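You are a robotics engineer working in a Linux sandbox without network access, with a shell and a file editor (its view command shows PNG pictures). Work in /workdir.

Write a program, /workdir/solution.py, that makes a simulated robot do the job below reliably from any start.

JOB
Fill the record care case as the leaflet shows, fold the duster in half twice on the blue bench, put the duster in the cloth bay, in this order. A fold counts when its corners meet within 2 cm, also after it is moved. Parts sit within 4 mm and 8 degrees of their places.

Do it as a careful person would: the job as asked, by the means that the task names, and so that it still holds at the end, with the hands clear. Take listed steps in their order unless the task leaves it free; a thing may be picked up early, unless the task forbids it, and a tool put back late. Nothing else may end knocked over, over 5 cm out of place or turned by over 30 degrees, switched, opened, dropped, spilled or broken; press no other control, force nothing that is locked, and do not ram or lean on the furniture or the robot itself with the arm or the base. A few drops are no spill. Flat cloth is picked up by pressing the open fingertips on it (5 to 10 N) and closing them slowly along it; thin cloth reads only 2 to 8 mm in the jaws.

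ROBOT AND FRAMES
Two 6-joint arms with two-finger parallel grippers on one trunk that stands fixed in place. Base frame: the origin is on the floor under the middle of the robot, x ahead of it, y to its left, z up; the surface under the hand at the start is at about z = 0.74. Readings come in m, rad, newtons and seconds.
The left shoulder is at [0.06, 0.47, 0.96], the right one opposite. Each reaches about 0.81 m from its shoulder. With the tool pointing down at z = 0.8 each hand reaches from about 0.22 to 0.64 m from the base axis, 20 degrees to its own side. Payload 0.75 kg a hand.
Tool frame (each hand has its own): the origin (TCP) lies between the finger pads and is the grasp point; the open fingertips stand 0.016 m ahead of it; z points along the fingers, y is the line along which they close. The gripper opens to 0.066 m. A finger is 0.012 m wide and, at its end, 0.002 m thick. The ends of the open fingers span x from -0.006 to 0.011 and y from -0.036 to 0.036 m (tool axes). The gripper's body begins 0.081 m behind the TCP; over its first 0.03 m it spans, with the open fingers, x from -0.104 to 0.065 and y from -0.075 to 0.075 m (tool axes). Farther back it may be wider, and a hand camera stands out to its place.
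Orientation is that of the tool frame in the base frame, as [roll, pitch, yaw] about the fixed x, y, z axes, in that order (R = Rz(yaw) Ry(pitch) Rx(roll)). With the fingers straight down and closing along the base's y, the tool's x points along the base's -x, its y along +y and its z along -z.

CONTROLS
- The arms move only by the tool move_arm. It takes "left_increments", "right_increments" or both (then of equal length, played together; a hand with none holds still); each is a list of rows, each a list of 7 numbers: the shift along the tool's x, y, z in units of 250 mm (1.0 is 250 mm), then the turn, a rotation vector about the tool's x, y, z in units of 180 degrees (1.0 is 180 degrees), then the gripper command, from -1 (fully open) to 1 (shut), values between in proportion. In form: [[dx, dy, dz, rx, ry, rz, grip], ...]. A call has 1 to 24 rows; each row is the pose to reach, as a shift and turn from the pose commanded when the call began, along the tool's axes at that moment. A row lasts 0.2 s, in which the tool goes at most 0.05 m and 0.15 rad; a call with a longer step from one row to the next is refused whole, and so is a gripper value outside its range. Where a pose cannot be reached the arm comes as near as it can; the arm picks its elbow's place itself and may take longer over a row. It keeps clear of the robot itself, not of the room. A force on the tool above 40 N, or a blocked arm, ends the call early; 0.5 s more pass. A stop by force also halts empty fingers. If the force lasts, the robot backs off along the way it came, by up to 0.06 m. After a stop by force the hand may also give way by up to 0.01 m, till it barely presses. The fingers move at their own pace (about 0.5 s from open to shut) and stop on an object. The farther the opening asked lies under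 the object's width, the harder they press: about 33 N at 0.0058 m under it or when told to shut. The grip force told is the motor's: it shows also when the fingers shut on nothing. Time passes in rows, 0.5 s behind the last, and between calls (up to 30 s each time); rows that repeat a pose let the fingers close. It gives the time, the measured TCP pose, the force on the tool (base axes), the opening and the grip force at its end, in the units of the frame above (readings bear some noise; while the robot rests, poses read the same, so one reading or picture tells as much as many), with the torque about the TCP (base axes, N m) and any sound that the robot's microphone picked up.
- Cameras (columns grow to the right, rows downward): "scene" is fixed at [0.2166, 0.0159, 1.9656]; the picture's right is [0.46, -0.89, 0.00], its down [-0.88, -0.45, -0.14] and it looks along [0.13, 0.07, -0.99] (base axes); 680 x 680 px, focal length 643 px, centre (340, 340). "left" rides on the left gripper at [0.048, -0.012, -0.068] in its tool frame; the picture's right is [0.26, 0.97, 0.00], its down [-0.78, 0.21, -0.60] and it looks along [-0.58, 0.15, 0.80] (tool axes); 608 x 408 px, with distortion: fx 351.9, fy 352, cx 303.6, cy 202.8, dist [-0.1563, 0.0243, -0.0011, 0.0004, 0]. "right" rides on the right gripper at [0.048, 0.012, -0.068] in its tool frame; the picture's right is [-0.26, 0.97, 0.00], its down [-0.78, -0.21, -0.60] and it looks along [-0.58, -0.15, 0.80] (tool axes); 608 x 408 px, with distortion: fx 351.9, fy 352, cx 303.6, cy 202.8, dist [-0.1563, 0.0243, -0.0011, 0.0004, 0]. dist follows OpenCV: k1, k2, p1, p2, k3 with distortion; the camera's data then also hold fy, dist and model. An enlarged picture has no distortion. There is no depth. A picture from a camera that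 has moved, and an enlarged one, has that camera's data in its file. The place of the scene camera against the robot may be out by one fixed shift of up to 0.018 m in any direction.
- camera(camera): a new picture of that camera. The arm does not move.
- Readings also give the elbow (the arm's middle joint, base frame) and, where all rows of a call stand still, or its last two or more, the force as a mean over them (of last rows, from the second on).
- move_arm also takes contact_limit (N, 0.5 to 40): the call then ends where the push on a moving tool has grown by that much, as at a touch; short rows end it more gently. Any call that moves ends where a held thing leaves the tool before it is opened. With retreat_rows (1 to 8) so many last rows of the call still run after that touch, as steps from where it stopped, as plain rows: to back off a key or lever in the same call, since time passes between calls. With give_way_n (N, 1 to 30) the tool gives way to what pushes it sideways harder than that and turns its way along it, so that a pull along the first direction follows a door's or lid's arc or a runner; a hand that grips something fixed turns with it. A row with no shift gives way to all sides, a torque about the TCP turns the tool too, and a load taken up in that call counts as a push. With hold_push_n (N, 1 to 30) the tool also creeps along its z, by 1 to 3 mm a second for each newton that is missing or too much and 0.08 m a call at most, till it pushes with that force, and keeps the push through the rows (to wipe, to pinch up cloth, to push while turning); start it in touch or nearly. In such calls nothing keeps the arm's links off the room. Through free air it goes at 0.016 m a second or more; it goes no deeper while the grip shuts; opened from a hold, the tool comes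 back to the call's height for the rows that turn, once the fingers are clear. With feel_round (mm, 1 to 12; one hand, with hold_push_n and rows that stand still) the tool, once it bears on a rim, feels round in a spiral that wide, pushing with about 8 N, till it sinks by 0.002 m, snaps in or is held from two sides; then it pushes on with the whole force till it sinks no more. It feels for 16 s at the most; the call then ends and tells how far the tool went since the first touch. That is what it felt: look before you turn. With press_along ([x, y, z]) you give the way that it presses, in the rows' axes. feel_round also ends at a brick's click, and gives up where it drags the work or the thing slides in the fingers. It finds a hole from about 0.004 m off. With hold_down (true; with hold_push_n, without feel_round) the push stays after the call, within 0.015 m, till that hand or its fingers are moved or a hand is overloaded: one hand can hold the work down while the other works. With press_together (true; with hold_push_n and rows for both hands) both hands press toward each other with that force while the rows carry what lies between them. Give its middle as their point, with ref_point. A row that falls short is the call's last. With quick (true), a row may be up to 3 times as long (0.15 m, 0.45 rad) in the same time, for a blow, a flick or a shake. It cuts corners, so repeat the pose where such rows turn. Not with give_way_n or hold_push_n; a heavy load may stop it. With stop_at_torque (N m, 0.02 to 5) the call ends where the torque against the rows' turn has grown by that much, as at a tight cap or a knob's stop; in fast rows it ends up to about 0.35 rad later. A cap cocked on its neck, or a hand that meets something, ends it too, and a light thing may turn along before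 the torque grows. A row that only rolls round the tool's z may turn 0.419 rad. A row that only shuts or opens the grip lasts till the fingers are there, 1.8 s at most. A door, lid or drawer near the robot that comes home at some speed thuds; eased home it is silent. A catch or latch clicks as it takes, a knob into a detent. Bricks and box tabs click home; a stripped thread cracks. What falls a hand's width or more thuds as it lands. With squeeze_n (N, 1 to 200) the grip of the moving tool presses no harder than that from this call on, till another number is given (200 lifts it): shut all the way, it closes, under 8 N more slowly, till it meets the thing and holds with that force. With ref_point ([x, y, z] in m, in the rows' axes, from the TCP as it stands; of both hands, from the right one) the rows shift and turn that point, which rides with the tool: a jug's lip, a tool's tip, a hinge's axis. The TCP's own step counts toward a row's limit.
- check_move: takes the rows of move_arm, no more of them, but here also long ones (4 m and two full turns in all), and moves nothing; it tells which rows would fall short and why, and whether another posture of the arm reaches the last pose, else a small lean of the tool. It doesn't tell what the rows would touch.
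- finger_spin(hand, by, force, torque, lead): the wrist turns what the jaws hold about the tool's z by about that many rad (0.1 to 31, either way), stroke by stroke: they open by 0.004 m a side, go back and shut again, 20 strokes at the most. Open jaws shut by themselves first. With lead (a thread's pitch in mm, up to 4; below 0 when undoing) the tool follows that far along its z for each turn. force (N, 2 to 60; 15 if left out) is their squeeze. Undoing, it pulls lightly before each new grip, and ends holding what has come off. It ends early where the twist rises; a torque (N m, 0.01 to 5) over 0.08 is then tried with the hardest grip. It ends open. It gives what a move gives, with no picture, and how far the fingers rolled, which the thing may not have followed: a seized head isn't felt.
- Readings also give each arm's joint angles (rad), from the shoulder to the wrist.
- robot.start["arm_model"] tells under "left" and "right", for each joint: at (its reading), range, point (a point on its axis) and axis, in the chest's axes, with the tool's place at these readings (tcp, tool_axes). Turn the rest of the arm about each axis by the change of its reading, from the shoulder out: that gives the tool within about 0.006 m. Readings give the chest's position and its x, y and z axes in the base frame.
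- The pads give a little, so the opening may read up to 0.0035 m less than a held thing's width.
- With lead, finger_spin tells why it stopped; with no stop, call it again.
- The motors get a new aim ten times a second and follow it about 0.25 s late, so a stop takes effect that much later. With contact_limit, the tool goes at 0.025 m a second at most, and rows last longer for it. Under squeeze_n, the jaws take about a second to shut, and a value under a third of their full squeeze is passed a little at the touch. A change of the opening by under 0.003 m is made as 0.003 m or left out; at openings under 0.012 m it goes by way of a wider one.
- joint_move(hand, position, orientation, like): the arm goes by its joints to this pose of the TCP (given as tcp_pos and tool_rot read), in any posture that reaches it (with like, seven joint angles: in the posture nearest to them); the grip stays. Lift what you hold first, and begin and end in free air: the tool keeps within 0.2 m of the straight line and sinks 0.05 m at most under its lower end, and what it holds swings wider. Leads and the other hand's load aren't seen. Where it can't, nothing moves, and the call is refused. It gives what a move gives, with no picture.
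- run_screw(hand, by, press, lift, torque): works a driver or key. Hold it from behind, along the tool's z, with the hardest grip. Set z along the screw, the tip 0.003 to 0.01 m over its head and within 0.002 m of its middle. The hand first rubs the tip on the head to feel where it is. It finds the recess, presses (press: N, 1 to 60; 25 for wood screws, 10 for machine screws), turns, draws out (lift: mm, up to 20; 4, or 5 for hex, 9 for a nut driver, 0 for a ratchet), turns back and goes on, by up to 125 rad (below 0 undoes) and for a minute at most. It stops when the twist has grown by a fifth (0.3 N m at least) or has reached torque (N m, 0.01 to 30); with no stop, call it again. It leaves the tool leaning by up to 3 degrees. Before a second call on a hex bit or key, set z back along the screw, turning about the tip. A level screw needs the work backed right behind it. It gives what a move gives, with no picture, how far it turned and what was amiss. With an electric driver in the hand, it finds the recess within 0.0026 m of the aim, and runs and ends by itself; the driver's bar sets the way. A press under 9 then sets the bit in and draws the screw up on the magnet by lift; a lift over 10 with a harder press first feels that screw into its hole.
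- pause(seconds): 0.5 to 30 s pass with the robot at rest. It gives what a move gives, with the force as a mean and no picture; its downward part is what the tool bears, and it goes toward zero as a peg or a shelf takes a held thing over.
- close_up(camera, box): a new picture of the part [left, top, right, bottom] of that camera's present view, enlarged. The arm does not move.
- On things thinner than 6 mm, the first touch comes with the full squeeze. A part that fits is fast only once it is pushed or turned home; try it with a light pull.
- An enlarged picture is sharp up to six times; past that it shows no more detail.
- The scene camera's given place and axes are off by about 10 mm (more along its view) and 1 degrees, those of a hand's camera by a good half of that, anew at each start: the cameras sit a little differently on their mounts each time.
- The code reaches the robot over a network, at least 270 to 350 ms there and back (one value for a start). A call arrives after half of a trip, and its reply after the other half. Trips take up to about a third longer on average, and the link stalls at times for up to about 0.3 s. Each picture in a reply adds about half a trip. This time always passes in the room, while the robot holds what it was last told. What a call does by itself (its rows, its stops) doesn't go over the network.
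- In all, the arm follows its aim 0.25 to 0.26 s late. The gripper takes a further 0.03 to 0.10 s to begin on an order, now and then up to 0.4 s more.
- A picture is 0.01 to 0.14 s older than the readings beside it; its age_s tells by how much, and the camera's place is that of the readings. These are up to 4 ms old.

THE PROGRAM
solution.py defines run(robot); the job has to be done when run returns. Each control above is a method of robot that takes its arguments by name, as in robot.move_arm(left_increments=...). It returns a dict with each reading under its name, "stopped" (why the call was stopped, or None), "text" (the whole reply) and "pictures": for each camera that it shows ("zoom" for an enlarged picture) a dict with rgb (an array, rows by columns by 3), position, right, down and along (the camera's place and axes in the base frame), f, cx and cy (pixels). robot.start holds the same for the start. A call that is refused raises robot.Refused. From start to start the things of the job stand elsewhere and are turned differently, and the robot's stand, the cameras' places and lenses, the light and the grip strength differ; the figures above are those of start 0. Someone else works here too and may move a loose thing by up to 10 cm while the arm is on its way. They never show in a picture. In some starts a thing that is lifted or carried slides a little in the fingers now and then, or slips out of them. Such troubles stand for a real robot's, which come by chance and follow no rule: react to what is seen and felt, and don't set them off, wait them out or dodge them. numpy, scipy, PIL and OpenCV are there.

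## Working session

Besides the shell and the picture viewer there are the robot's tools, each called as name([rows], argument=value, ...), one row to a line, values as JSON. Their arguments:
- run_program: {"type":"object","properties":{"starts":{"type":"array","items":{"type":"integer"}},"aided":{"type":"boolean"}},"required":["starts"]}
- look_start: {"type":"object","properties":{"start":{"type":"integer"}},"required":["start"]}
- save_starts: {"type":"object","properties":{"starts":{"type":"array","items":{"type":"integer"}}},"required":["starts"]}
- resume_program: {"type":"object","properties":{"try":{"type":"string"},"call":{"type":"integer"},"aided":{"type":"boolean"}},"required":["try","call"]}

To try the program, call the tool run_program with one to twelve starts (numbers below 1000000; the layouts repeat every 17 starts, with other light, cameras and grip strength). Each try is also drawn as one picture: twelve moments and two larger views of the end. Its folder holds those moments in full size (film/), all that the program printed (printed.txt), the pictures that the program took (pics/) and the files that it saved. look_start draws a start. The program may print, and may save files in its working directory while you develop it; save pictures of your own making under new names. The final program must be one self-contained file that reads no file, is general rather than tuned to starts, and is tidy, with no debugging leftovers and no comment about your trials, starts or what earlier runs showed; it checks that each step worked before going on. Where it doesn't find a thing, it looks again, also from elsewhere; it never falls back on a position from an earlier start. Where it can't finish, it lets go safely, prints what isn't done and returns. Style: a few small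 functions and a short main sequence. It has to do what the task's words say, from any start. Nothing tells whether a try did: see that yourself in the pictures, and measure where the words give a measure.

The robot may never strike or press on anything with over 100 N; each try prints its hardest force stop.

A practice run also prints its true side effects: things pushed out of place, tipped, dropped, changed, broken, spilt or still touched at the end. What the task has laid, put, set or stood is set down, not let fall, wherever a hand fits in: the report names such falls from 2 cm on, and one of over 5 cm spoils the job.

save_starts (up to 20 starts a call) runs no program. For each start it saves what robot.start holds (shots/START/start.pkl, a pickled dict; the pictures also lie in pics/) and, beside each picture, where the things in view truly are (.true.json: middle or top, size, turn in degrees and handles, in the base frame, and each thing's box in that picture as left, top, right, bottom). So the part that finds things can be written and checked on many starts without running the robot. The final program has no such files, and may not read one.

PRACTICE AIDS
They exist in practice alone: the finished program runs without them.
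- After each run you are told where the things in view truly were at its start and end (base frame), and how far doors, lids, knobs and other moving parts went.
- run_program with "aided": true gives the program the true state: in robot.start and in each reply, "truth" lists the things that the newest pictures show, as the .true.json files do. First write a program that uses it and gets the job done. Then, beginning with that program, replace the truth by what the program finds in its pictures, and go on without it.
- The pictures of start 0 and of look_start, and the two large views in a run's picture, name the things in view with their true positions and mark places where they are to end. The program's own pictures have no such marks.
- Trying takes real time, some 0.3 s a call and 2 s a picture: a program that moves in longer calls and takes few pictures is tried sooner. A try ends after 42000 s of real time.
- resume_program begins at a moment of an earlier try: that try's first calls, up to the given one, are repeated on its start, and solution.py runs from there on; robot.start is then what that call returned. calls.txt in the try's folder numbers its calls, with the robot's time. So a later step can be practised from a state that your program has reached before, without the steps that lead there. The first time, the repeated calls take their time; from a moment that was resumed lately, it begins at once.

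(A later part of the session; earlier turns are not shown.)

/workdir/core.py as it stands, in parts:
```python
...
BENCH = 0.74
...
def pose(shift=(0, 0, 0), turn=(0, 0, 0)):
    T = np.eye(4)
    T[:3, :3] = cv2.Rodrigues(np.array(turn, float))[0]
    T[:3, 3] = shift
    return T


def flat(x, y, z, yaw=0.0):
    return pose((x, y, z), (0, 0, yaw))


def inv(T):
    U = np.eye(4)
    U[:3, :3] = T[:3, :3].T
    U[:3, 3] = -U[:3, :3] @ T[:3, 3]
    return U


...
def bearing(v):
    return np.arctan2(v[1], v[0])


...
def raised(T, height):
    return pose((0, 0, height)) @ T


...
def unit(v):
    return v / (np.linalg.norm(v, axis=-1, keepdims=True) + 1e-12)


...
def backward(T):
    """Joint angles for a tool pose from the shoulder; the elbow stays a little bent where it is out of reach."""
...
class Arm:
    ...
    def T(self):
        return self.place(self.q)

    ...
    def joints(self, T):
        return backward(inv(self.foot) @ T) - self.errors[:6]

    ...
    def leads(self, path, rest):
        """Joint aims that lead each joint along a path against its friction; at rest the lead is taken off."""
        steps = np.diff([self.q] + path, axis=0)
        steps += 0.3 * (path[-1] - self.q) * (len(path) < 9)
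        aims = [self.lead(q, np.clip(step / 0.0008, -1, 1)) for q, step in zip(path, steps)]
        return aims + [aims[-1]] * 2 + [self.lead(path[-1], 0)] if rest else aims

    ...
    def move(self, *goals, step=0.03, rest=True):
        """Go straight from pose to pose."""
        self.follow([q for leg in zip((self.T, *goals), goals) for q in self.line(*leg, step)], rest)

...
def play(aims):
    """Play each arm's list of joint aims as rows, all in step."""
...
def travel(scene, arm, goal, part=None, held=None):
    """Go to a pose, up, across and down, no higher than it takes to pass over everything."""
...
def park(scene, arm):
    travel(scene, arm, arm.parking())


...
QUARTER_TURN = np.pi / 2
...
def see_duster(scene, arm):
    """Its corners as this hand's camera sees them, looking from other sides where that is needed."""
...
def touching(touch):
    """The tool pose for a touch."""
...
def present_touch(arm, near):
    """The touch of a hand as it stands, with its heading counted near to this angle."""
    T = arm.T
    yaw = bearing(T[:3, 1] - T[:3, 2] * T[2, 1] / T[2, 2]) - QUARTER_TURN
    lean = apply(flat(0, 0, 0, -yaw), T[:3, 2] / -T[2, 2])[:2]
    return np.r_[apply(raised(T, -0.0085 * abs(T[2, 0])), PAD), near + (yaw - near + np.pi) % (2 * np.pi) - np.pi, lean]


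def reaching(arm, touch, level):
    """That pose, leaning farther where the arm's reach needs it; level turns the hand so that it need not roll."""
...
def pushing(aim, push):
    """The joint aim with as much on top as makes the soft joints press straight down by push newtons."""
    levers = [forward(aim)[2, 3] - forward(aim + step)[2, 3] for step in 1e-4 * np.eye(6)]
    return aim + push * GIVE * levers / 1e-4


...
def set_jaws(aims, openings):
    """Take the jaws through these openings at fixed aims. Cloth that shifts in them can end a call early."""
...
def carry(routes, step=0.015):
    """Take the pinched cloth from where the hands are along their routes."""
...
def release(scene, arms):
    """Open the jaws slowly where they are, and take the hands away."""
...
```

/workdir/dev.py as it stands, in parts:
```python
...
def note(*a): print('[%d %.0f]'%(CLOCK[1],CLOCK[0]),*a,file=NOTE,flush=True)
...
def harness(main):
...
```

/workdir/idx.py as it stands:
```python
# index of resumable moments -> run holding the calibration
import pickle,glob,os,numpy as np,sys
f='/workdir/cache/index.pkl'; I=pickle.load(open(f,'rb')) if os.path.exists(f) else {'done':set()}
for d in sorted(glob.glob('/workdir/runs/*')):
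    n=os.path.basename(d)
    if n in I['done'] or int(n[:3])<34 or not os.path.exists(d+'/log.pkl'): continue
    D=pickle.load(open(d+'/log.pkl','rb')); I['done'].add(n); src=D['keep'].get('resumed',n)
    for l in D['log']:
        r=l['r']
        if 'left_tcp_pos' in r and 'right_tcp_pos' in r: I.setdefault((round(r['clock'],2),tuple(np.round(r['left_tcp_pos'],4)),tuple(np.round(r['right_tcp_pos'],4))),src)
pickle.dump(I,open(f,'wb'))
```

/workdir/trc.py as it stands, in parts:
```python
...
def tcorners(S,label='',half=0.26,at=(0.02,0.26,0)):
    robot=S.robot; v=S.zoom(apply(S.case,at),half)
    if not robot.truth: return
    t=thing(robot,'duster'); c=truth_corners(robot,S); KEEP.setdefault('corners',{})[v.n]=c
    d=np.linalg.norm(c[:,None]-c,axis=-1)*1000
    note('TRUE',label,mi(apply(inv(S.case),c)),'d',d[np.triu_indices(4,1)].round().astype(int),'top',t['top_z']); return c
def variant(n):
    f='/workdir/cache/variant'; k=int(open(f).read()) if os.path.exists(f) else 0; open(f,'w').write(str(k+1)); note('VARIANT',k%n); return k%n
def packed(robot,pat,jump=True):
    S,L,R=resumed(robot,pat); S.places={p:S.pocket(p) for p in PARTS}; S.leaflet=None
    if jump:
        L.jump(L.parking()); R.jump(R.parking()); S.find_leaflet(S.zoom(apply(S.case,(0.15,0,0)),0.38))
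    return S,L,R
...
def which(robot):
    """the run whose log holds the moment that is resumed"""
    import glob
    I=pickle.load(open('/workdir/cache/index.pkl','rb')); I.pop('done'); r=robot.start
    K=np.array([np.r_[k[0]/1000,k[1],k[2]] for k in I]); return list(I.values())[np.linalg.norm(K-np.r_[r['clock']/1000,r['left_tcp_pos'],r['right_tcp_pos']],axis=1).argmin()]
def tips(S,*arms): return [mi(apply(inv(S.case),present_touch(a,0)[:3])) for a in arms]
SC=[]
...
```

```bash
cd /workdir && cat src/30_arm.py
```

```text
# ---------------------------------------------------------------- the arms

UPPER, FORE, HAND, CRANK = np.hypot(0.05955, 0.3), 0.3, 0.1997, np.arctan2(0.05955, 0.3)
OPEN = 0.066
SAFE = BENCH + 0.16
MOUNTS = {"left": pose((0.0476, -0.0125, -0.0677), (-0.5435, -0.4178, 1.2642)),
          "right": pose((0.0475, 0.0125, -0.0668), (-0.4484, -0.5820, 1.7592))}
GIVE = np.array([0, 3.7, 3, 6, 10, 0]) / 1000  # of the joints, in rad for a newton metre
ERROR_SIGMA = np.repeat([0.015, 0.05, 0.02, 0.02, 0.004, 0.007], 3)


def forward(q):
    """Tool pose from the shoulder for six joint angles."""
    upper = pose(turn=(0, 0, q[0])) @ pose(turn=(0, q[1] + CRANK, 0)) @ pose((0, 0, UPPER), (0, q[2] - CRANK, 0))
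    return upper @ pose((0, 0, FORE), (0, 0, q[3])) @ pose(turn=(0, q[4], 0)) @ pose((0, 0, HAND), (0, 0, q[5]))


def backward(T):
    """Joint angles for a tool pose from the shoulder; the elbow stays a little bent where it is out of reach."""
    wrist = T[:3, 3] - HAND * T[:3, 2]
    bend = np.arccos(np.clip((wrist @ wrist - UPPER ** 2 - FORE ** 2) / (2 * UPPER * FORE), -1, 0.96))
    waist = np.arctan2(wrist[1], wrist[0])
    lean = np.arctan2(np.hypot(*wrist[:2]), wrist[2]) - np.arctan2(FORE * np.sin(bend), UPPER + FORE * np.cos(bend))
    M = (pose(turn=(0, 0, waist)) @ pose(turn=(0, lean + bend, 0))).T @ T
    return np.array([waist, lean - CRANK, bend + CRANK, np.arctan2(M[1, 2], M[0, 2]),
                     np.arccos(np.clip(M[2, 2], -1, 1)), np.arctan2(M[2, 1], -M[2, 0])])


def moments(q, load):
    """Torque on the shoulder from the arm and its load, and on the elbow and the wrist from the load alone."""
    elbow = UPPER * np.sin(q[1] + CRANK)
    wrist, reach = elbow + FORE * np.sin(q[1] + q[2]), np.hypot(*forward(q)[:2, 3])
    return np.array([0, 8 * elbow + 7.9 * wrist + (3.4 + load) * reach, load * (reach - elbow), 0, load * (reach - wrist), 0])


def friction_lead(q, direction, load):
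    """How far the joints' aim has to lie from q to hold them there (direction 0) or to move them on (+-1)."""
    torque = moments(q, load)
    band = (3, 12.5, 7.5, 1.5, 4.5, 2.5) + torque * (0, 1.2, 0.5, 0, 2, 0)
    return band * direction / 1000 - GIVE * torque - (0, 0, 0.005, 0, 0, 0)


def sweep(start, end, pace=1.0):
    """A path on which all joints turn evenly."""
    count = int(np.abs((end - start) / (0.07, 0.1, 0.13, 0.12, 0.12, 0.12)).max() / pace) + 1
    return [start + (end - start) * (k + 1) / count for k in range(count)]


def finger_corners(opening, side):
    """Corners of the wedge that holds one finger, in the tool frame."""
    tip = grid((-0.006, 0.011), (0, 0.003), (0.016,))
    root = grid((-0.031, 0.035), (0, 0.032), (-0.052,))
    return (np.vstack([tip, root]) + (0, opening / 2, 0)) * (1, side, 1)


class Arm:
    """One arm, moved and read in the room frame."""

    def __init__(self, robot, side):
        self.robot, self.side = robot, side
        self.shoulder = pose(np.add(robot.start["arm_model"][side]["point"][1], robot.start["chest position"]))
        self.errors = np.zeros(18)  # joint offsets, then shift and turn of the arm's foot and of its camera
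        self.trim = np.zeros(6)  # what the joints need on top of their lead, as learnt at the present spot
        self.bench = None  # the bench's colour in its camera
        self.grip, self.load = OPEN, 0.0
        self.read(robot.start)
        self.aim = self.told

    def read(self, reply):
        turn = Rotation.from_euler("xyz", reply[self.side + "_tool_rot"]).as_rotvec()
        self.told = pose(reply[self.side + "_tcp_pos"], turn)
        self.opening = reply[self.side + "_opening"]
        self.force = np.array(reply[self.side + "_force"])

    @property
    def q(self):
        return backward(inv(self.shoulder) @ self.told)

    @property
    def T(self):
        return self.place(self.q)

    @property
    def foot(self):
        """The shoulder's place in the room frame."""
        return self.shoulder @ pose(self.errors[6:9], self.errors[9:12])

    def place(self, q):
        return self.foot @ forward(q + self.errors[:6])

    def joints(self, T):
        return backward(inv(self.foot) @ T) - self.errors[:6]

    def reaches(self, T):
        q = self.joints(T)
        return abs(q[0]) < 1.5 and -0.6 < q[1] < 1.19 and 0.55 < q[2] < 2.65 and abs(q[3]) < 1.7 and 0.3 < q[4] < 2.1 and abs(q[5]) < 2.9

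    def eye(self, told):
        """True pose of the hand camera from the pose told with a picture."""
        mount = MOUNTS[self.side]
        q = backward(inv(self.shoulder) @ told @ inv(mount))
        return self.place(q) @ pose(self.errors[12:15], self.errors[15:]) @ mount

    def look(self):
        view = View(self.robot.camera(camera=self.side)["pictures"][self.side])
        self.told = view.told @ inv(MOUNTS[self.side])
        view.T, view.bench = self.eye(view.told), view.bench if self.bench is None else self.bench
        for side in (-1, 1):
            corners = finger_corners(self.opening, side)
            share = np.linspace(0, 1, 8)[:, None, None, None]
            points = (corners[:4, None] * (1 - share) + corners[None, 4:] * share).reshape(-1, 3)
            pixels = view.project(apply(self.T, points)).astype(np.int32)
            cv2.fillConvexPoly(view.hidden, cv2.convexHull(pixels), 1)
        return view

    def jump(self, T):
        """Go through free air by the robot's own planning, which also sets the aim anew."""
        self.aim = self.shoulder @ forward(self.joints(T))
        angles = Rotation.from_matrix(self.aim[:3, :3]).as_euler("xyz")
        check([self], self.robot.joint_move(hand=self.side, position=self.aim[:3, 3].tolist(), orientation=angles.tolist()))

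    def row(self, aim):
        return [*(twist(inv(self.aim) @ aim) / np.repeat([0.25, np.pi], 3)).tolist(), float(1 - 2 * self.grip / OPEN)]

    def lead(self, q, direction):
        return q + friction_lead(q, direction, self.load) + self.trim

    def leads(self, path, rest):
        """Joint aims that lead each joint along a path against its friction; at rest the lead is taken off."""
        steps = np.diff([self.q] + path, axis=0)
        steps += 0.3 * (path[-1] - self.q) * (len(path) < 9)
        aims = [self.lead(q, np.clip(step / 0.0008, -1, 1)) for q, step in zip(path, steps)]
        return aims + [aims[-1]] * 2 + [self.lead(path[-1], 0)] if rest else aims

    def follow(self, path, rest=True):
        play({self: self.leads(path, rest)})

    def line(self, start, goal, step):
        gap = twist(inv(start) @ goal)
        count = int(max(np.linalg.norm(gap[:3]) / step, np.linalg.norm(gap[3:]) / 0.11)) + 1
        return [self.joints(blend(start, goal, (k + 1) / count)) for k in range(count)]

    def move(self, *goals, step=0.03, rest=True):
        """Go straight from pose to pose."""
        self.follow([q for leg in zip((self.T, *goals), goals) for q in self.line(*leg, step)], rest)

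    def lower(self, start, goal, step=0.002):
        """Come from start to goal in one steady move, as small corrections stick and jump; gives what it is off."""
        self.follow(self.line(self.T, start, 0.008) + self.line(start, goal, step))
        return (self.T - goal)[:3, 3]

    def settle(self, start, goal, tolerance, tries=3):
        """Come down like that through free air, learning the joints' friction, till it ends near enough."""
        for _ in range(tries):
            off = self.lower(start, goal, 0.003)
            self.trim = self.trim + np.clip(0.6 * (self.joints(goal) - self.q), -0.006, 0.006)
            if np.linalg.norm(off * (1, 1, 0.6)) < tolerance:
                return

    def swing(self, goal):
        """Go to a pose high above the bench by turning all joints evenly."""
        self.follow(sweep(self.q, self.joints(goal)))

    def stay(self, grips, **options):
        """Keep the aim while the jaws go through these openings."""
        self.grip = grips[-1]
        rows = [[0.0] * 6 + [float(1 - 2 * grip / OPEN)] for grip in grips]
        check([self], self.robot.move_arm(**{self.side + "_increments": rows}, **options))

    def parking(self):
        out = np.sign(self.shoulder[1, 3])
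        return tool(self.shoulder[:3, 3] + (0.2, 0.24 * out, 0.04), 0.6 * out)


def check(arms, reply):
    """Take the readings of a call. One that ended early leaves the arms resting where they got to."""
    for arm in arms:
        arm.read(reply)
    if reply["stopped"] or "out of reach" in reply["text"]:
        for arm in arms:
            arm.aim = arm.shoulder @ forward(arm.lead(arm.q, 0))
        raise Retry(reply["stopped"] or "out of reach")


def play(aims):
    """Play each arm's list of joint aims as rows, all in step."""
    rows = {arm: [arm.aim] for arm in aims}
    for angles in zip(*aims.values()):
        legs = {arm: (rows[arm][-1], arm.shoulder @ forward(q)) for arm, q in zip(aims, angles)}
        steps = np.array([twist(inv(start) @ end) for start, end in legs.values()]).reshape(-1, 2, 3)
        count = int((np.linalg.norm(steps, axis=-1) / (0.047, 0.14)).max()) + 1
        for arm, leg in legs.items():
            rows[arm] += [blend(*leg, (k + 1) / count) for k in range(count)]
    for first in range(1, max(map(len, rows.values()), default=0), 24):
        batch = {arm: poses[first:first + 24] for arm, poses in rows.items()}
        check(batch, arm.robot.move_arm(**{arm.side + "_increments": [arm.row(T) for T in batch[arm]] for arm in batch}))
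        for arm in batch:
            arm.aim = batch[arm][-1]


def viewpoints(arm, case, count):
    """Poses from which the hand camera sees the case, as unlike in their joint angles as can be."""
    mount, options = MOUNTS[arm.side][:3, 3], []
    middle, sight = apply(case, (0, -0.07, FOAM)), unit(np.array([-0.42, mount[1], 0.9]))
    for yaw, tilt, roll in product(np.radians(np.arange(-120, 121, 10)), np.arange(-0.45, 0.7, 0.18), (-0.35, 0, 0.35)):
        turned = tool((0, 0, 0), yaw, tilt) @ pose(turn=roll * sight)
        for distance in np.arange(0.22, 0.8, 0.06):
            T = pose(middle - apply(turned, mount + distance * sight)) @ turned
            if 0.25 < T[0, 3] < middle[0] + 0.1 and SAFE < T[2, 3] < SAFE + 0.2 and arm.reaches(T):
                options.append((distance + 0.1 * abs(tilt + 0.2), T))
    if len(options) < count:
        raise Unfinished("the %s hand has no view of the case" % arm.side)
    options.sort(key=lambda option: option[0])
    poses = [T for cost, T in options if cost < options[0][0] + 0.18]
    angles, chosen = np.array([arm.joints(T) for T in poses]) * (2, 3, 2, 1.5, 1.5, 0.6), [0]
    while len(chosen) < count:
        chosen.append(np.linalg.norm(angles[:, None] - angles[chosen], axis=-1).min(1).argmax())
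    order = [chosen.pop(0)]
    while chosen:
        order.append(chosen.pop(np.linalg.norm(angles[chosen] - angles[order[-1]], axis=1).argmin()))
    return [poses[k] for k in order]


def solve_errors(arm, case, sightings):
    """Set the arm's errors to those that best explain how its camera saw the case."""
    def misfit(errors):
        arm.errors = errors
        gaps = [root @ twist(inv(arm.eye(told) @ seen) @ case) for told, seen, root in sightings]
        return np.r_[np.ravel(gaps), errors / ERROR_SIGMA]

    arm.errors = least_squares(misfit, arm.errors, loss="soft_l1", f_scale=3, x_scale=ERROR_SIGMA, max_nfev=12).x


def sight_case(view, guess):
    """The case as the camera sees it, with the weight of that sighting; None if it is not found."""
    seen, share, information = fit_case(view, guess)
    if share < 0.7:
        return None
    spread = np.linalg.inv(information + np.eye(6)) + np.diag(np.repeat([1.5e-4, 4e-4], 3) ** 2)
    return view.told, inv(view.T) @ seen, np.linalg.cholesky(np.linalg.inv(spread)).T


def calibrate(arm, case, count=8):
    """Find the arm's errors from pictures of the case."""
    views, sightings = [], []
    for T in viewpoints(arm, case, count):
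        arm.swing(T)
        views.append(arm.look())
        guess = case if len(sightings) > 2 else match_case(views[-1], case[:2, 3], 0.09, heading(case) + np.arange(-0.2, 0.21, 0.05))
        sightings += filter(None, [sight_case(views[-1], guess)])
        if sightings:
            solve_errors(arm, case, sightings)
    for view in views:
        view.T = arm.eye(view.told)
    sightings = list(filter(None, [sight_case(view, case) for view in views]))
    if len(sightings) < 5:
        raise Unfinished("the %s hand's camera did not find the case" % arm.side)
    solve_errors(arm, case, sightings)
    arm.bench = np.median([view.bench for view in views], axis=0)
```

```bash
cd /workdir && cat dev.py trc.py e44.py e53.py build.sh fl.sh nt.sh
```

```text
# ======== development harness (not part of the final program)
import pickle, time, traceback, sys
LOG=[]; NOTE=open('notes.txt','w')
np.set_printoptions(precision=4,suppress=True,linewidth=200)
CLOCK=[0.0,0]
def note(*a): print('[%d %.0f]'%(CLOCK[1],CLOCK[0]),*a,file=NOTE,flush=True)
class Spy:
    def __init__(s,robot): s._r=robot; s.start=robot.start; s.Refused=robot.Refused; s.truth=robot.start.get('truth')
    def __getattr__(s,name):
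        f=getattr(s._r,name)
        def call(**kw):
            r=f(**kw); CLOCK[1]+=1; CLOCK[0]=r.get('clock',CLOCK[0]); s.last=r
            if r.get('truth'): s.truth=list({t['name']:t for t in (s.truth or [])+r['truth']}.values())
            LOG.append(dict(n=CLOCK[1],call=name,kw=kw,r={k:v for k,v in r.items() if k!='pictures'}))
            extra=[l for l in r['text'].split('\n') if not l.startswith(('clock','left_','right_','chest','taken')) and 'joints allow' not in l and 'times; it' not in l and 'stops so far' not in l]
            if r['stopped'] or extra: note('REPLY',name,*([r['stopped']] if r['stopped'] else extra))
            return r
        return call
VIEWS=[]
_vi=View.__init__
def _vinit(s,pic): _vi(s,pic); s.n=CLOCK[1]; VIEWS.append(s); s.meta={k:v for k,v in pic.items() if k!='rgb'}
View.__init__=_vinit
KEEP={}
def thing(robot,name): return [t for t in robot.truth if t['name']==name][0]
def harness(main):
    def run(robot):
        t0=time.process_time(); spy=Spy(robot)
        try: main(spy)
        except Exception: note(traceback.format_exc()); print(traceback.format_exc().splitlines()[-1][:150])
        finally:
            note('cpu',time.process_time()-t0)
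            pickle.dump(dict(log=LOG,keep=KEEP,start={k:v for k,v in robot.start.items() if k!='pictures'},views=[dict(n=v.n,T=v.T,bench=v.bench,meta=v.meta,hidden=np.packbits(v.hidden)) for v in VIEWS]),open('log.pkl','wb'))
    return run
import os, hashlib
def setup(robot,sides=('left','right')):
    """park, find the case, calibrate (cached between dev runs)"""
    arms={s:Arm(robot,s) for s in ('left','right')}
    for a in arms.values(): a.jump(a.parking())
    S=Scene(robot); KEEP['case']=S.case; note('case',S.case[:3,3],heading(S.case))
    for s in sides:
        a=arms[s]; calibrate(a,S.case); a.swing(a.parking()); KEEP[s+'_bench']=a.bench
        note(s,np.degrees(a.errors[:6]),a.errors[6:9]*1000,np.degrees(a.errors[9:12]),a.errors[12:15]*1000,np.degrees(a.errors[15:])); KEEP[s]=a.errors
    return S,arms['left'],arms['right']
def room(robot,S):
    """true base frame -> room frame"""
    c=thing(robot,'cloth bay'); return S.case@inv(flat(*c['top'][:2],BENCH,np.radians(c['yaw']+90))@pose((0,-0.084,0)))
def resumed(robot,pat):
    """arms and scene of an earlier try"""
    import glob
    D=pickle.load(open(sorted(glob.glob('/workdir/runs/%s*'%pat))[0]+'/log.pkl','rb')); now=robot.start
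    robot.start={**D['start'],**now}; arms=[Arm(robot,s) for s in ('left','right')]
    for a in arms: a.bench=KEEP[a.side+'_bench']=D['keep'].get(a.side+'_bench'); a.errors=KEEP[a.side]=D['keep'].get(a.side,np.zeros(18)); a.grip=0 if now[a.side+'_gripper_force']>5 else min(a.opening,OPEN)
    S=Scene.__new__(Scene); S.robot=robot; S.places={}; S.case=KEEP['case']=D['keep']['case']; v=D['views'][0]
    S.whole=View(dict(v['meta'],rgb=np.zeros((680,680,3),np.uint8))); VIEWS.pop(); S.whole.T=v['T']; KEEP['resumed']=pat; S.edge=S.case[0,3]-0.148
    for a in arms:
        last=[l for l in D['log'] if l['r'].get('clock')==now['clock']]
        a.aim=a.shoulder@forward(a.lead(a.q,0))
    return S,*arms

# tracing wrappers for the cloth
def mm(v): return (np.asarray(v)*1000).round(1)
def mi(v): return str((np.asarray(v)*1000).round().astype(int).tolist()).replace(' ','')
def wrap(name,after=None,before=None,owner=None):
    f=getattr(owner,name) if owner else globals()[name]
    def g(*a,**k):
        if before: before(*a,**k)
        r=f(*a,**k)
        if after: after(r,*a,**k)
        return r
    if owner: setattr(owner,name,g)
    else: globals()[name]=g
def truth_corners(robot,S): return apply(room(robot,S),np.array(thing(robot,'duster')['own_corners']))
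def tcorners(S,label='',half=0.26,at=(0.02,0.26,0)):
    robot=S.robot; v=S.zoom(apply(S.case,at),half)
    if not robot.truth: return
    t=thing(robot,'duster'); c=truth_corners(robot,S); KEEP.setdefault('corners',{})[v.n]=c
    d=np.linalg.norm(c[:,None]-c,axis=-1)*1000
    note('TRUE',label,mi(apply(inv(S.case),c)),'d',d[np.triu_indices(4,1)].round().astype(int),'top',t['top_z']); return c
def variant(n):
    f='/workdir/cache/variant'; k=int(open(f).read()) if os.path.exists(f) else 0; open(f,'w').write(str(k+1)); note('VARIANT',k%n); return k%n
def packed(robot,pat,jump=True):
    S,L,R=resumed(robot,pat); S.places={p:S.pocket(p) for p in PARTS}; S.leaflet=None
    if jump:
        L.jump(L.parking()); R.jump(R.parking()); S.find_leaflet(S.zoom(apply(S.case,(0.15,0,0)),0.38))
    return S,L,R
def _sd(r,S,a):
    extra=''
    if S.robot.truth:
        c=truth_corners(S.robot,S); d=np.linalg.norm(c[:,None,:2]-r[:,:2],axis=-1); extra='off '+mi(c[:,:2]-r[d.argmin(1),:2])
    note('see',a.side[0],mi(apply(inv(S.case),r)[:,:2]),'spans',mi(spans(r)),extra)
wrap('see_duster',_sd)
wrap('release',lambda r,S,arms: tcorners(S,'released'))
wrap('pinch',lambda r,S,t,o,p: note('pinched',[(a.side[0],mm(a.opening).item()) for a in t]))
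wrap('press',lambda r,S,t,o,p: note('pressed',[(a.side[0],mi(present_touch(a,0)[:3]-t[a][:3]),'roll',round(a.T[2,1],3),'lean',present_touch(a,0)[4].round(2).item(),a.force[2].round().item()) for a in t]))
wrap('slide',before=lambda S,a,s,g: note('slide',mi(apply(inv(S.case),s[:3])),s[3].round(2),'->',mi(apply(inv(S.case),g[:3])),g[3].round(2)))
wrap('in_bay',lambda r,S,a: (tcorners(S,'END',0.16,(0,0.06,0)),note('IN_BAY',r)))
wrap('release',before=lambda S,arms: sys.exc_info()[1] and note('RETRY cloth',repr(sys.exc_info()[1])[:100],[a.opening for a in arms]))
def which(robot):
    """the run whose log holds the moment that is resumed"""
    import glob
    I=pickle.load(open('/workdir/cache/index.pkl','rb')); I.pop('done'); r=robot.start
    K=np.array([np.r_[k[0]/1000,k[1],k[2]] for k in I]); return list(I.values())[np.linalg.norm(K-np.r_[r['clock']/1000,r['left_tcp_pos'],r['right_tcp_pos']],axis=1).argmin()]
def tips(S,*arms): return [mi(apply(inv(S.case),present_touch(a,0)[:3])) for a in arms]
SC=[]
wrap('fold_and_stow',before=lambda S,L,R: SC.append(S))
def _carry(r,routes,*a):
    S=SC and SC[-1]
    if S and S.robot.truth and len(routes)==2 and min(a.T[2,3] for a in routes)>BENCH+0.1:
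        S.robot.camera(camera='scene'); note('LIFTED',*tips(S,*routes),mi(apply(inv(S.case),truth_corners(S.robot,S))))
wrap('carry',_carry)
def main(robot):
    S,L,R=packed(robot,which(robot)); note('PACKED'); fold_and_stow(S,L,R); note('DONE')
run=harness(main)
def pinch2(scene, touches, opening, push, creep):
    aims = press(scene, touches, opening, push)
    ways = {arm: arm.joints(arm.T @ pose((0, creep * opening / 2, 0))) - arm.q for arm in aims}
    for k,share in enumerate(np.linspace(0.1, 1, 10)):
        if k in(0,5,9): [scene.robot.close_up(camera=a.side,box=[200,0,500,225]) for a in touches]
        set_jaws({arm: aim + share * ways[arm] for arm, aim in aims.items()}, [opening * (1 - share)]+[0]*(k==9))
    carry({arm: [present_touch(arm, touch[3]) + (0, 0, 0.01, 0, 0, 0)] for arm, touch in touches.items()}, 0.004)
    note('pinched',[(a.side[0],mm(a.opening).item()) for a in touches])

def main(robot):
    S,L,R=packed(robot,which(robot)); SC.append(S); tcorners(S,'q')
    corners = (see_duster(S, L)+see_duster(S, R))/2; o=0.036
    left=unit(corners[3]-corners[1]); yaw=bearing(left)-np.pi/2; ahead=flat(0,0,0,yaw)[:3,0]; turn=np.pi/4
    pinch2(S, {R: np.r_[corners[1]+(0.017+o/2)*left-0.002*ahead, yaw, 0.3, 0.02]}, o, 20, 1)
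    robot.camera(camera='scene'); note('TRUE rel',mi(apply(inv(S.case),truth_corners(robot,S))))
    route=[touch_at(S.case, *touch) for touch in INTO_BAY]
    for t in route:
        lean=apply(flat(0,0,0,turn),np.r_[t[4:],0])[:2]; t[3]-=turn; t[4:]=lean; t[:2]+=(-0.016,0.008)
    carry({R: route}); release(S,[R]); tcorners(S,'END',0.16,(0,0.06,0))
run=harness(main)
#!/bin/bash
# build.sh [experiment.py] : src -> solution.py (with the harness if an experiment is named)
cd /workdir; python3 idx.py; cat src/*.py > core.py
if [ -n "$1" ]; then cat core.py dev.py "$@" > solution.py; else cp core.py solution.py; fi
python3 -m py_compile solution.py
#!/bin/bash
# fl.sh COUNT [regex]: terse cloth lines of the newest runs
for d in $(ls -d /workdir/runs/* | tail -${1:-1}); do echo "== $(basename $d)"; grep -E "${2:-VARIANT|aim|pressed|pinched|LIFTED|TRUE (rel|END)|RETRY|Error|\.Unfinished|\.Retry|REPLY}" $d/notes.txt | grep -v "left the tool\|^  " | sed -E "s/np.float64//g; s/[()']//g; s/, / /g; s/^\[([0-9]+) [0-9]+\]/\1/; s/  +/ /g" | cut -c1-${W:-150}; done
#!/bin/bash
# nt.sh [count] [pattern] : notes of the newest runs
for d in $(ls -d /workdir/runs/* | tail -${1:-1}); do echo == $(basename $d); grep -v "left the tool\|cpu\|^  \|Traceback" $d/notes.txt | grep -E "${2:-.}" | sed 's/np.float64//g' | cut -c1-${W:-170}; done
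```

```bash
cd /workdir && cat > e54.py <<'EOF'
def main(robot):
    S,L,R=packed(robot,which(robot),jump=False); SC.append(S); V=variant(4)
    t={a:present_touch(a,QUARTER_TURN) for a in (L,R)}; note('now',*tips(S,L,R),t[R].round(2),t[L].round(2),L.opening,R.opening)
    lean,back=[(0,0.004),(-0.35,0.008),(-0.7,0.012),(0,0.02)][V]
    release(S,[L]) 
    g=t[R].copy(); g[5]=lean; g[0]-=back; g[2]=BENCH+0.003
    carry({R:[g]},0.006); note('rolled',*tips(S,R),present_touch(R,QUARTER_TURN).round(2),R.opening)
    at=present_touch(R,QUARTER_TURN)
    set_jaws({R: backward(inv(R.shoulder) @ R.aim)}, (0.008, 0.014, 0.02))
    robot.close_up(camera='right',box=[200,0,500,225])
    R.move(R.T@pose((0,0,-0.04)),step=0.006); R.grip=0.05
    R.move(touching(np.r_[at[:3]+(0,-0.03,0.04),QUARTER_TURN,0.9,0]),step=0.01)
    robot.close_up(camera='right',box=[150,0,550,300])
    robot.pause(seconds=10)
    robot.close_up(camera='right',box=[150,0,550,300])
    park(S,R); tcorners(S,'END',0.12,(-0.03,0.3,0))
run=harness(main)
EOF
echo 0 > cache/variant; ./build.sh trc.py e54.py
```

```text
(no output)
```

resume_program(try="097_start7", call=313, aided=true)

```text
start 7: the program ran to its end; ended at 866 s after 19 calls; force stops 0; side effects: none; picture: runs/110_start7/film.png
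truly, at the start (base frame, m): wash bottle middle [0.683, -0.301, 0.788], turned -70.0 degrees; stylus fluid bottle middle [0.623, -0.301, 0.771], turned -59.0 degrees; stylus brush middle [0.65, -0.492, 0.761], turned -99.0 degrees; record weight middle [0.635, -0.212, 0.762], turned -78.0 degrees; single adapter middle [0.541, -0.311, 0.754], turned -95.0 degrees; bubble level middle [0.613, -0.451, 0.753], turned -89.0 degrees; record brush middle [0.543, -0.22, 0.755], turned -88.0 degrees; spare stylus pod middle [0.684, -0.413, 0.756], turned -61.0 degrees; duster middle [0.47, 0.071, 0.742], its own corners [[0.301, 0.19, 0.741], [0.341, -0.085, 0.741], [0.637, -0.054, 0.741], [0.594, 0.238, 0.741]], 98% lying open; blue bench top [0.625, -0.1, 0.74], turned -90.0 degrees; cloth bay top [0.4, -0.271, 0.746], turned -90.0 degrees; record care case middle [0.4, -0.355, 0.755], turned -90.0 degrees
truly, at the end (base frame, m): wash bottle middle [0.466, -0.4, 0.794], turned -130.0 degrees; stylus fluid bottle middle [0.468, -0.457, 0.777], turned -89.0 degrees; stylus brush middle [0.467, -0.508, 0.767], turned 171.0 degrees; record weight middle [0.401, -0.404, 0.768], turned 11.0 degrees; single adapter middle [0.401, -0.464, 0.76], turned -155.0 degrees; bubble level middle [0.401, -0.513, 0.759], turned -149.0 degrees; record brush middle [0.334, -0.426, 0.761], turned 90.0 degrees; spare stylus pod middle [0.335, -0.51, 0.762], turned 1.0 degrees; duster middle [0.343, 0.145, 0.742], its own corners [[0.275, 0.215, 0.741], [0.272, 0.217, 0.743], [0.273, 0.219, 0.742], [0.273, 0.213, 0.741]], 26% lying open; blue bench top [0.625, -0.1, 0.74], turned -90.0 degrees; cloth bay top [0.4, -0.271, 0.746], turned -90.0 degrees
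```

resume_program(try="097_start7", call=313, aided=true)

```text
start 7: the program ran to its end; ended at 869 s after 19 calls; force stops 0; side effects: none; picture: runs/111_start7/film.png
truly, at the start (base frame, m): wash bottle middle [0.683, -0.301, 0.788], turned -70.0 degrees; stylus fluid bottle middle [0.623, -0.301, 0.771], turned -59.0 degrees; stylus brush middle [0.65, -0.492, 0.761], turned -99.0 degrees; record weight middle [0.635, -0.212, 0.762], turned -78.0 degrees; single adapter middle [0.541, -0.311, 0.754], turned -95.0 degrees; bubble level middle [0.613, -0.451, 0.753], turned -89.0 degrees; record brush middle [0.543, -0.22, 0.755], turned -88.0 degrees; spare stylus pod middle [0.684, -0.413, 0.756], turned -61.0 degrees; duster middle [0.47, 0.071, 0.742], its own corners [[0.301, 0.19, 0.741], [0.341, -0.085, 0.741], [0.637, -0.054, 0.741], [0.594, 0.238, 0.741]], 98% lying open; blue bench top [0.625, -0.1, 0.74], turned -90.0 degrees; cloth bay top [0.4, -0.271, 0.746], turned -90.0 degrees; record care case middle [0.4, -0.355, 0.755], turned -90.0 degrees
truly, at the end (base frame, m): wash bottle middle [0.466, -0.4, 0.794], turned -130.0 degrees; stylus fluid bottle middle [0.468, -0.457, 0.777], turned -89.0 degrees; stylus brush middle [0.467, -0.508, 0.767], turned 171.0 degrees; record weight middle [0.401, -0.404, 0.768], turned 11.0 degrees; single adapter middle [0.401, -0.464, 0.76], turned -155.0 degrees; bubble level middle [0.401, -0.513, 0.759], turned -149.0 degrees; record brush middle [0.334, -0.426, 0.761], turned 90.0 degrees; spare stylus pod middle [0.335, -0.51, 0.762], turned 1.0 degrees; duster middle [0.342, 0.147, 0.742], its own corners [[0.273, 0.215, 0.741], [0.27, 0.218, 0.743], [0.27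, 0.22, 0.742], [0.272, 0.214, 0.741]], 25% lying open; blue bench top [0.625, -0.1, 0.74], turned -90.0 degrees; cloth bay top [0.4, -0.271, 0.746], turned -90.0 degrees
```

resume_program(try="097_start7", call=313, aided=true)

```text
start 7: the program ran to its end; ended at 872 s after 20 calls; force stops 0; side effects: none; picture: runs/112_start7/film.png
truly, at the start (base frame, m): wash bottle middle [0.683, -0.301, 0.788], turned -70.0 degrees; stylus fluid bottle middle [0.623, -0.301, 0.771], turned -59.0 degrees; stylus brush middle [0.65, -0.492, 0.761], turned -99.0 degrees; record weight middle [0.635, -0.212, 0.762], turned -78.0 degrees; single adapter middle [0.541, -0.311, 0.754], turned -95.0 degrees; bubble level middle [0.613, -0.451, 0.753], turned -89.0 degrees; record brush middle [0.543, -0.22, 0.755], turned -88.0 degrees; spare stylus pod middle [0.684, -0.413, 0.756], turned -61.0 degrees; duster middle [0.47, 0.071, 0.742], its own corners [[0.301, 0.19, 0.741], [0.341, -0.085, 0.741], [0.637, -0.054, 0.741], [0.594, 0.238, 0.741]], 98% lying open; blue bench top [0.625, -0.1, 0.74], turned -90.0 degrees; cloth bay top [0.4, -0.271, 0.746], turned -90.0 degrees; record care case middle [0.4, -0.355, 0.755], turned -90.0 degrees
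truly, at the end (base frame, m): wash bottle middle [0.466, -0.4, 0.794], turned -130.0 degrees; stylus fluid bottle middle [0.468, -0.457, 0.777], turned -89.0 degrees; stylus brush middle [0.467, -0.508, 0.767], turned 171.0 degrees; record weight middle [0.401, -0.404, 0.768], turned 11.0 degrees; single adapter middle [0.401, -0.464, 0.76], turned -155.0 degrees; bubble level middle [0.401, -0.513, 0.759], turned -149.0 degrees; record brush middle [0.334, -0.426, 0.761], turned 90.0 degrees; spare stylus pod middle [0.335, -0.51, 0.762], turned 1.0 degrees; duster middle [0.343, 0.148, 0.743], its own corners [[0.273, 0.215, 0.741], [0.27, 0.218, 0.743], [0.27, 0.22, 0.742], [0.272, 0.214, 0.741]], 25% lying open; blue bench top [0.625, -0.1, 0.74], turned -90.0 degrees; cloth bay top [0.4, -0.271, 0.746], turned -90.0 degrees; record care case middle [0.4, -0.355, 0.755], turned -90.0 degrees
```

```bash
cd /workdir && W=200 ./nt.sh 3 'VARI|now|rolled|TRUE|Err'; ls runs/110_start7/pics; cat pk.py
```

```text
== 110_start7
[0 0] VARIANT 0
[0 0] now [3,565,6] [2,438,13] [0.38 0.11 0.75 1.58 0.68 0.18] [ 0.39  0.24  0.75  1.57 -0.26  0.29] 0.0031 0.0022
[6 833] TRUE released [[-127,569,1],[-130,570,3],[-129,573,2],[-129,567,1]] d [4 5 3 3 4 6] top 0.768
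[7 836] rolled [0,437,3] [ 0.38  0.11  0.74  1.58  0.69 -0.  ] 0.0022
[19 866] TRUE END [[-125,570,1],[-128,572,3],[-127,574,2],[-127,568,1]] d [4 5 3 2 5 6] top 0.754
== 111_start7
[0 0] VARIANT 1
[0 0] now [3,565,6] [2,438,13] [0.38 0.11 0.75 1.58 0.68 0.18] [ 0.39  0.24  0.75  1.57 -0.26  0.29] 0.0031 0.0022
[6 833] TRUE released [[-127,569,1],[-130,570,3],[-129,573,2],[-129,567,1]] d [4 5 3 3 4 6] top 0.768
[7 838] rolled [-3,438,4] [ 0.38  0.11  0.74  1.58  0.69 -0.35] 0.0022
[19 868] TRUE END [[-127,570,1],[-130,573,3],[-130,575,2],[-128,569,1]] d [5 6 1 2 5 6] top 0.754
== 112_start7
[0 0] VARIANT 2
[0 0] now [3,565,6] [2,438,13] [0.38 0.11 0.75 1.58 0.68 0.18] [ 0.39  0.24  0.75  1.57 -0.26  0.29] 0.0031 0.0022
[6 833] TRUE released [[-127,569,1],[-130,570,3],[-129,573,2],[-129,567,1]] d [4 5 3 3 4 6] top 0.768
[8 840] rolled [-6,439,6] [ 0.38  0.12  0.75  1.58  0.7  -0.71] 0.0022
[20 871] TRUE END [[-127,570,1],[-130,573,3],[-130,575,2],[-128,569,1]] d [5 6 1 2 5 6] top 0.755
371_zoom.json
371_zoom.png
376_zoom.json
376_zoom.png
379_zoom.json
379_zoom.png
381_zoom.json
381_zoom.png
385_zoom.json
385_zoom.png
# pk.py cols height run:n,n ... : montage of the pictures of calls n (harness numbering)
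import sys
from tools import *
ims=[];lab=[];H=int(sys.argv[2])
for a in sys.argv[3:]:
    r,ns=a.split(':'); d=rd(r)[-1]; D=load(d); allv=[v['n'] for v in D['views']]
    calls=[l['n'] for l in D['log'] if l['call'] in ('camera','close_up')]
    fs=sorted([f for f in glob.glob(d+'/pics/*.png') if not os.path.basename(f).startswith('000')],key=lambda f:int(os.path.basename(f).split('_')[0]))
    for n in ns.split(','):
        sel=[c for c in calls if int(n.split('-')[0])<=c<=int(n.split('-')[-1])] if '-' in n else [max(c for c in calls if c<=int(n))]
        for c in sel:
            im=cv2.imread(fs[calls.index(c)-len(calls)])[...,::-1]; ims.append(cv2.resize(im,(H*im.shape[1]//im.shape[0],H),interpolation=cv2.INTER_AREA)); lab.append('%s:%d'%(r[:3],c))
mont(ims,int(sys.argv[1]),'v/a.png',labels=lab,scale=1)
```

```bash
cd /workdir && python3 pk.py 4 270 110:7-30 111:7-30 112:7-30
```

```text
(no output)
```

View /workdir/v/a.png

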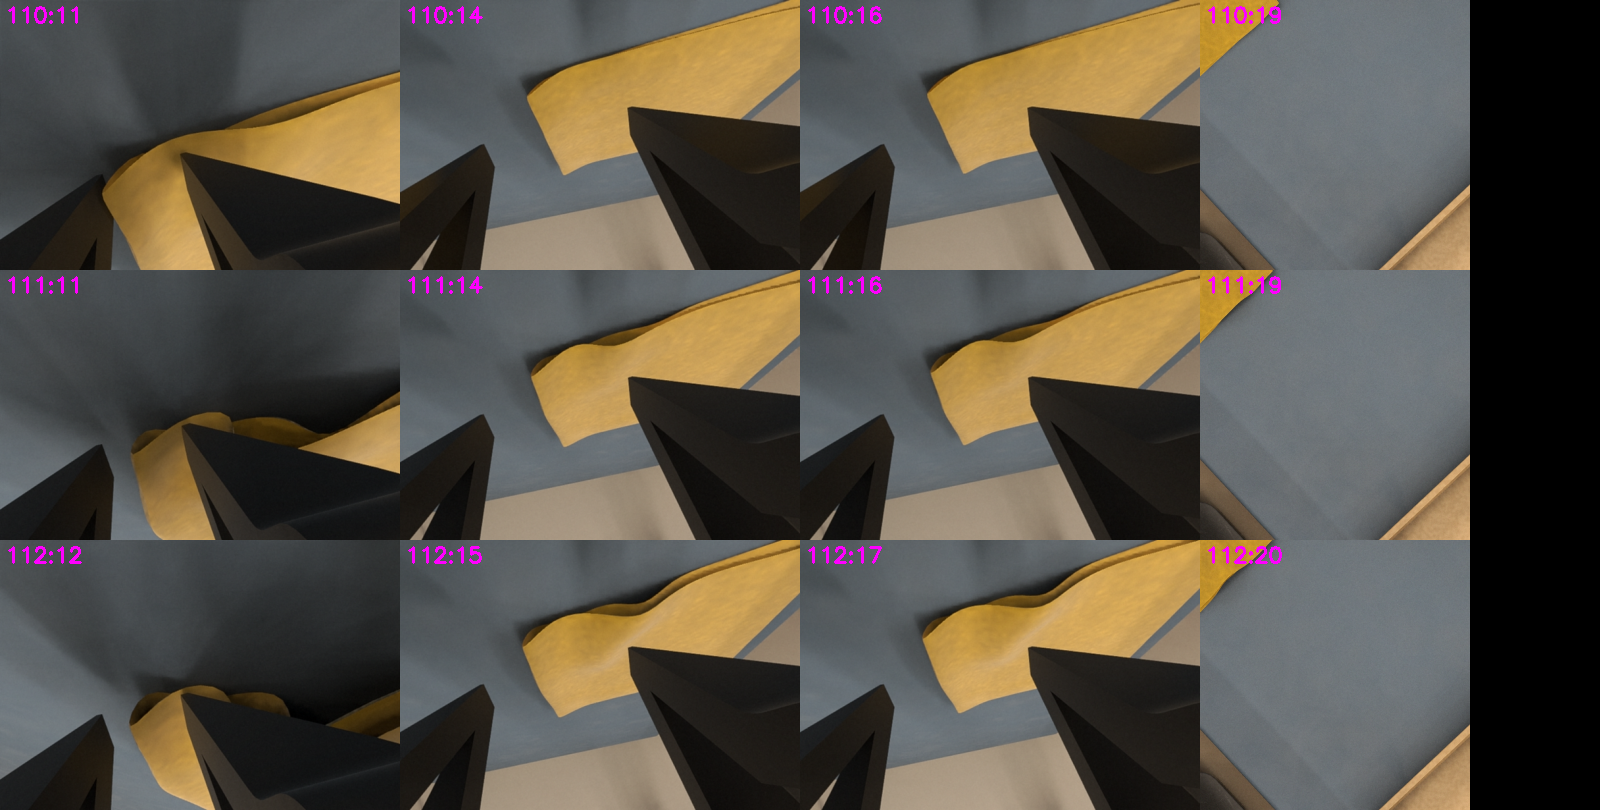

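```bash
cd /workdir
cat > e55.py <<'EOF'
def main(robot):
    S,L,R=packed(robot,which(robot)); SC.append(S); tcorners(S,'q')
    corners = see_duster(S, R)
    left=unit(corners[3]-corners[1]); yaw=bearing(left)-np.pi/2; ahead=flat(0,0,0,yaw)[:3,0]
    R.grip=0
    for s in (-0.012,0.0,0.006,0.012,0.018,0.026,0.036,0.05):
        T=reaching(R,np.r_[corners[1]+s*left,yaw,0.3,0],True)
        if s<-0.01: travel(S,R,raised(T,0.04)); robot.close_up(camera='right',box=[200,0,500,225])
        else: R.move(raised(R.T,0.015),raised(T,0.015),step=0.006)
        down=R.leads([R.joints(raised(T,h)) for h in np.linspace(0.012,0.002,6)],False); play({R:down}); out=[]
        for push in (4,10,20):
            play({R:[pushing(down[-1],push)]*4}); t=present_touch(R,yaw); out.append((round((t[2]-BENCH)*1000,1),round(R.force[2])))
        note('at',s,round((t[:3]-corners[1])@left*1000,1),round((t[:3]-corners[1])@ahead*1000,1),out,t[3:].round(3))
        robot.close_up(camera='right',box=[250,20,450,170])
    R.move(raised(R.T,0.04),step=0.006); park(S,R); tcorners(S,'END',0.16,(0,0.26,0))
run=harness(main)
EOF
./build.sh trc.py e55.py
```

```text
(no output)
```

resume_program(try="097_start7", call=322, aided=true)

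```text
start 7: the program ran to its end; ended at 966 s after 64 calls; force stops 0; side effects: none; picture: runs/113_start7/film.png
truly, at the start (base frame, m): wash bottle middle [0.683, -0.301, 0.788], turned -70.0 degrees; stylus fluid bottle middle [0.623, -0.301, 0.771], turned -59.0 degrees; stylus brush middle [0.65, -0.492, 0.761], turned -99.0 degrees; record weight middle [0.635, -0.212, 0.762], turned -78.0 degrees; single adapter middle [0.541, -0.311, 0.754], turned -95.0 degrees; bubble level middle [0.613, -0.451, 0.753], turned -89.0 degrees; record brush middle [0.543, -0.22, 0.755], turned -88.0 degrees; spare stylus pod middle [0.684, -0.413, 0.756], turned -61.0 degrees; duster middle [0.47, 0.071, 0.742], its own corners [[0.301, 0.19, 0.741], [0.341, -0.085, 0.741], [0.637, -0.054, 0.741], [0.594, 0.238, 0.741]], 98% lying open; blue bench top [0.625, -0.1, 0.74], turned -90.0 degrees; cloth bay top [0.4, -0.271, 0.746], turned -90.0 degrees; record care case middle [0.4, -0.355, 0.755], turned -90.0 degrees
truly, at the end (base frame, m): wash bottle middle [0.466, -0.4, 0.794], turned -130.0 degrees; stylus fluid bottle middle [0.468, -0.457, 0.777], turned -89.0 degrees; stylus brush middle [0.467, -0.508, 0.767], turned 171.0 degrees; record weight middle [0.401, -0.404, 0.768], turned 11.0 degrees; single adapter middle [0.401, -0.464, 0.76], turned -155.0 degrees; bubble level middle [0.401, -0.513, 0.759], turned -149.0 degrees; record brush middle [0.334, -0.426, 0.761], turned 90.0 degrees; spare stylus pod middle [0.335, -0.51, 0.762], turned 1.0 degrees; duster middle [0.343, 0.144, 0.742], its own corners [[0.274, 0.215, 0.741], [0.273, 0.215, 0.743], [0.272, 0.218, 0.742], [0.272, 0.213, 0.741]], 27% lying open;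 blue bench top [0.625, -0.1, 0.74], turned -90.0 degrees; cloth bay top [0.4, -0.271, 0.746], turned -90.0 degrees
```

```bash
cd /workdir && W=200 ./nt.sh 1 'at |TRUE|Err|REPLY' ; python3 pk.py 5 240 113:10-90
```

```text
== 113_start7
[4 847] TRUE q [[-128,569,1],[-131,571,3],[-130,573,2],[-130,568,1]] d [4 5 2 2 4 5] top 0.754
[17 882] at -0.012 -12.3 -0.6 [((1.7), 8), ((1.6), 15), ((1.7), 22)] [ 0.846  0.387 -0.004]
[23 892] at 0.0 -0.2 0.7 [((1.4), 6), ((1.5), 11), ((1.6), 18)] [0.845 0.405 0.   ]
[29 902] at 0.006 5.0 -0.6 [((2.7), 9), ((2.5), 16), ((2.6), 24)] [0.845 0.411 0.003]
[35 912] at 0.012 11.8 -0.7 [((3.6), 8), ((3.1), 15), ((3.1), 23)] [0.848 0.413 0.003]
[41 922] at 0.018 17.4 1.4 [((4.5), 7), ((3.7), 13), ((3.6), 21)] [0.849 0.429 0.001]
[47 932] at 0.026 26.4 0.6 [((4.1), 8), ((3.9), 13), ((3.8), 21)] [ 0.854  0.435 -0.   ]
[53 943] at 0.036 35.7 1.2 [((4.0), 6), ((3.7), 14), ((3.4), 19)] [0.856 0.445 0.002]
[59 953] at 0.05 50.7 1.2 [((3.6), 6), ((3.4), 12), ((3.3), 19)] [ 0.871  0.473 -0.003]
[64 965] TRUE END [[-126,570,1],[-127,570,3],[-128,573,2],[-128,568,1]] d [2 4 3 3 3 5] top 0.749
```

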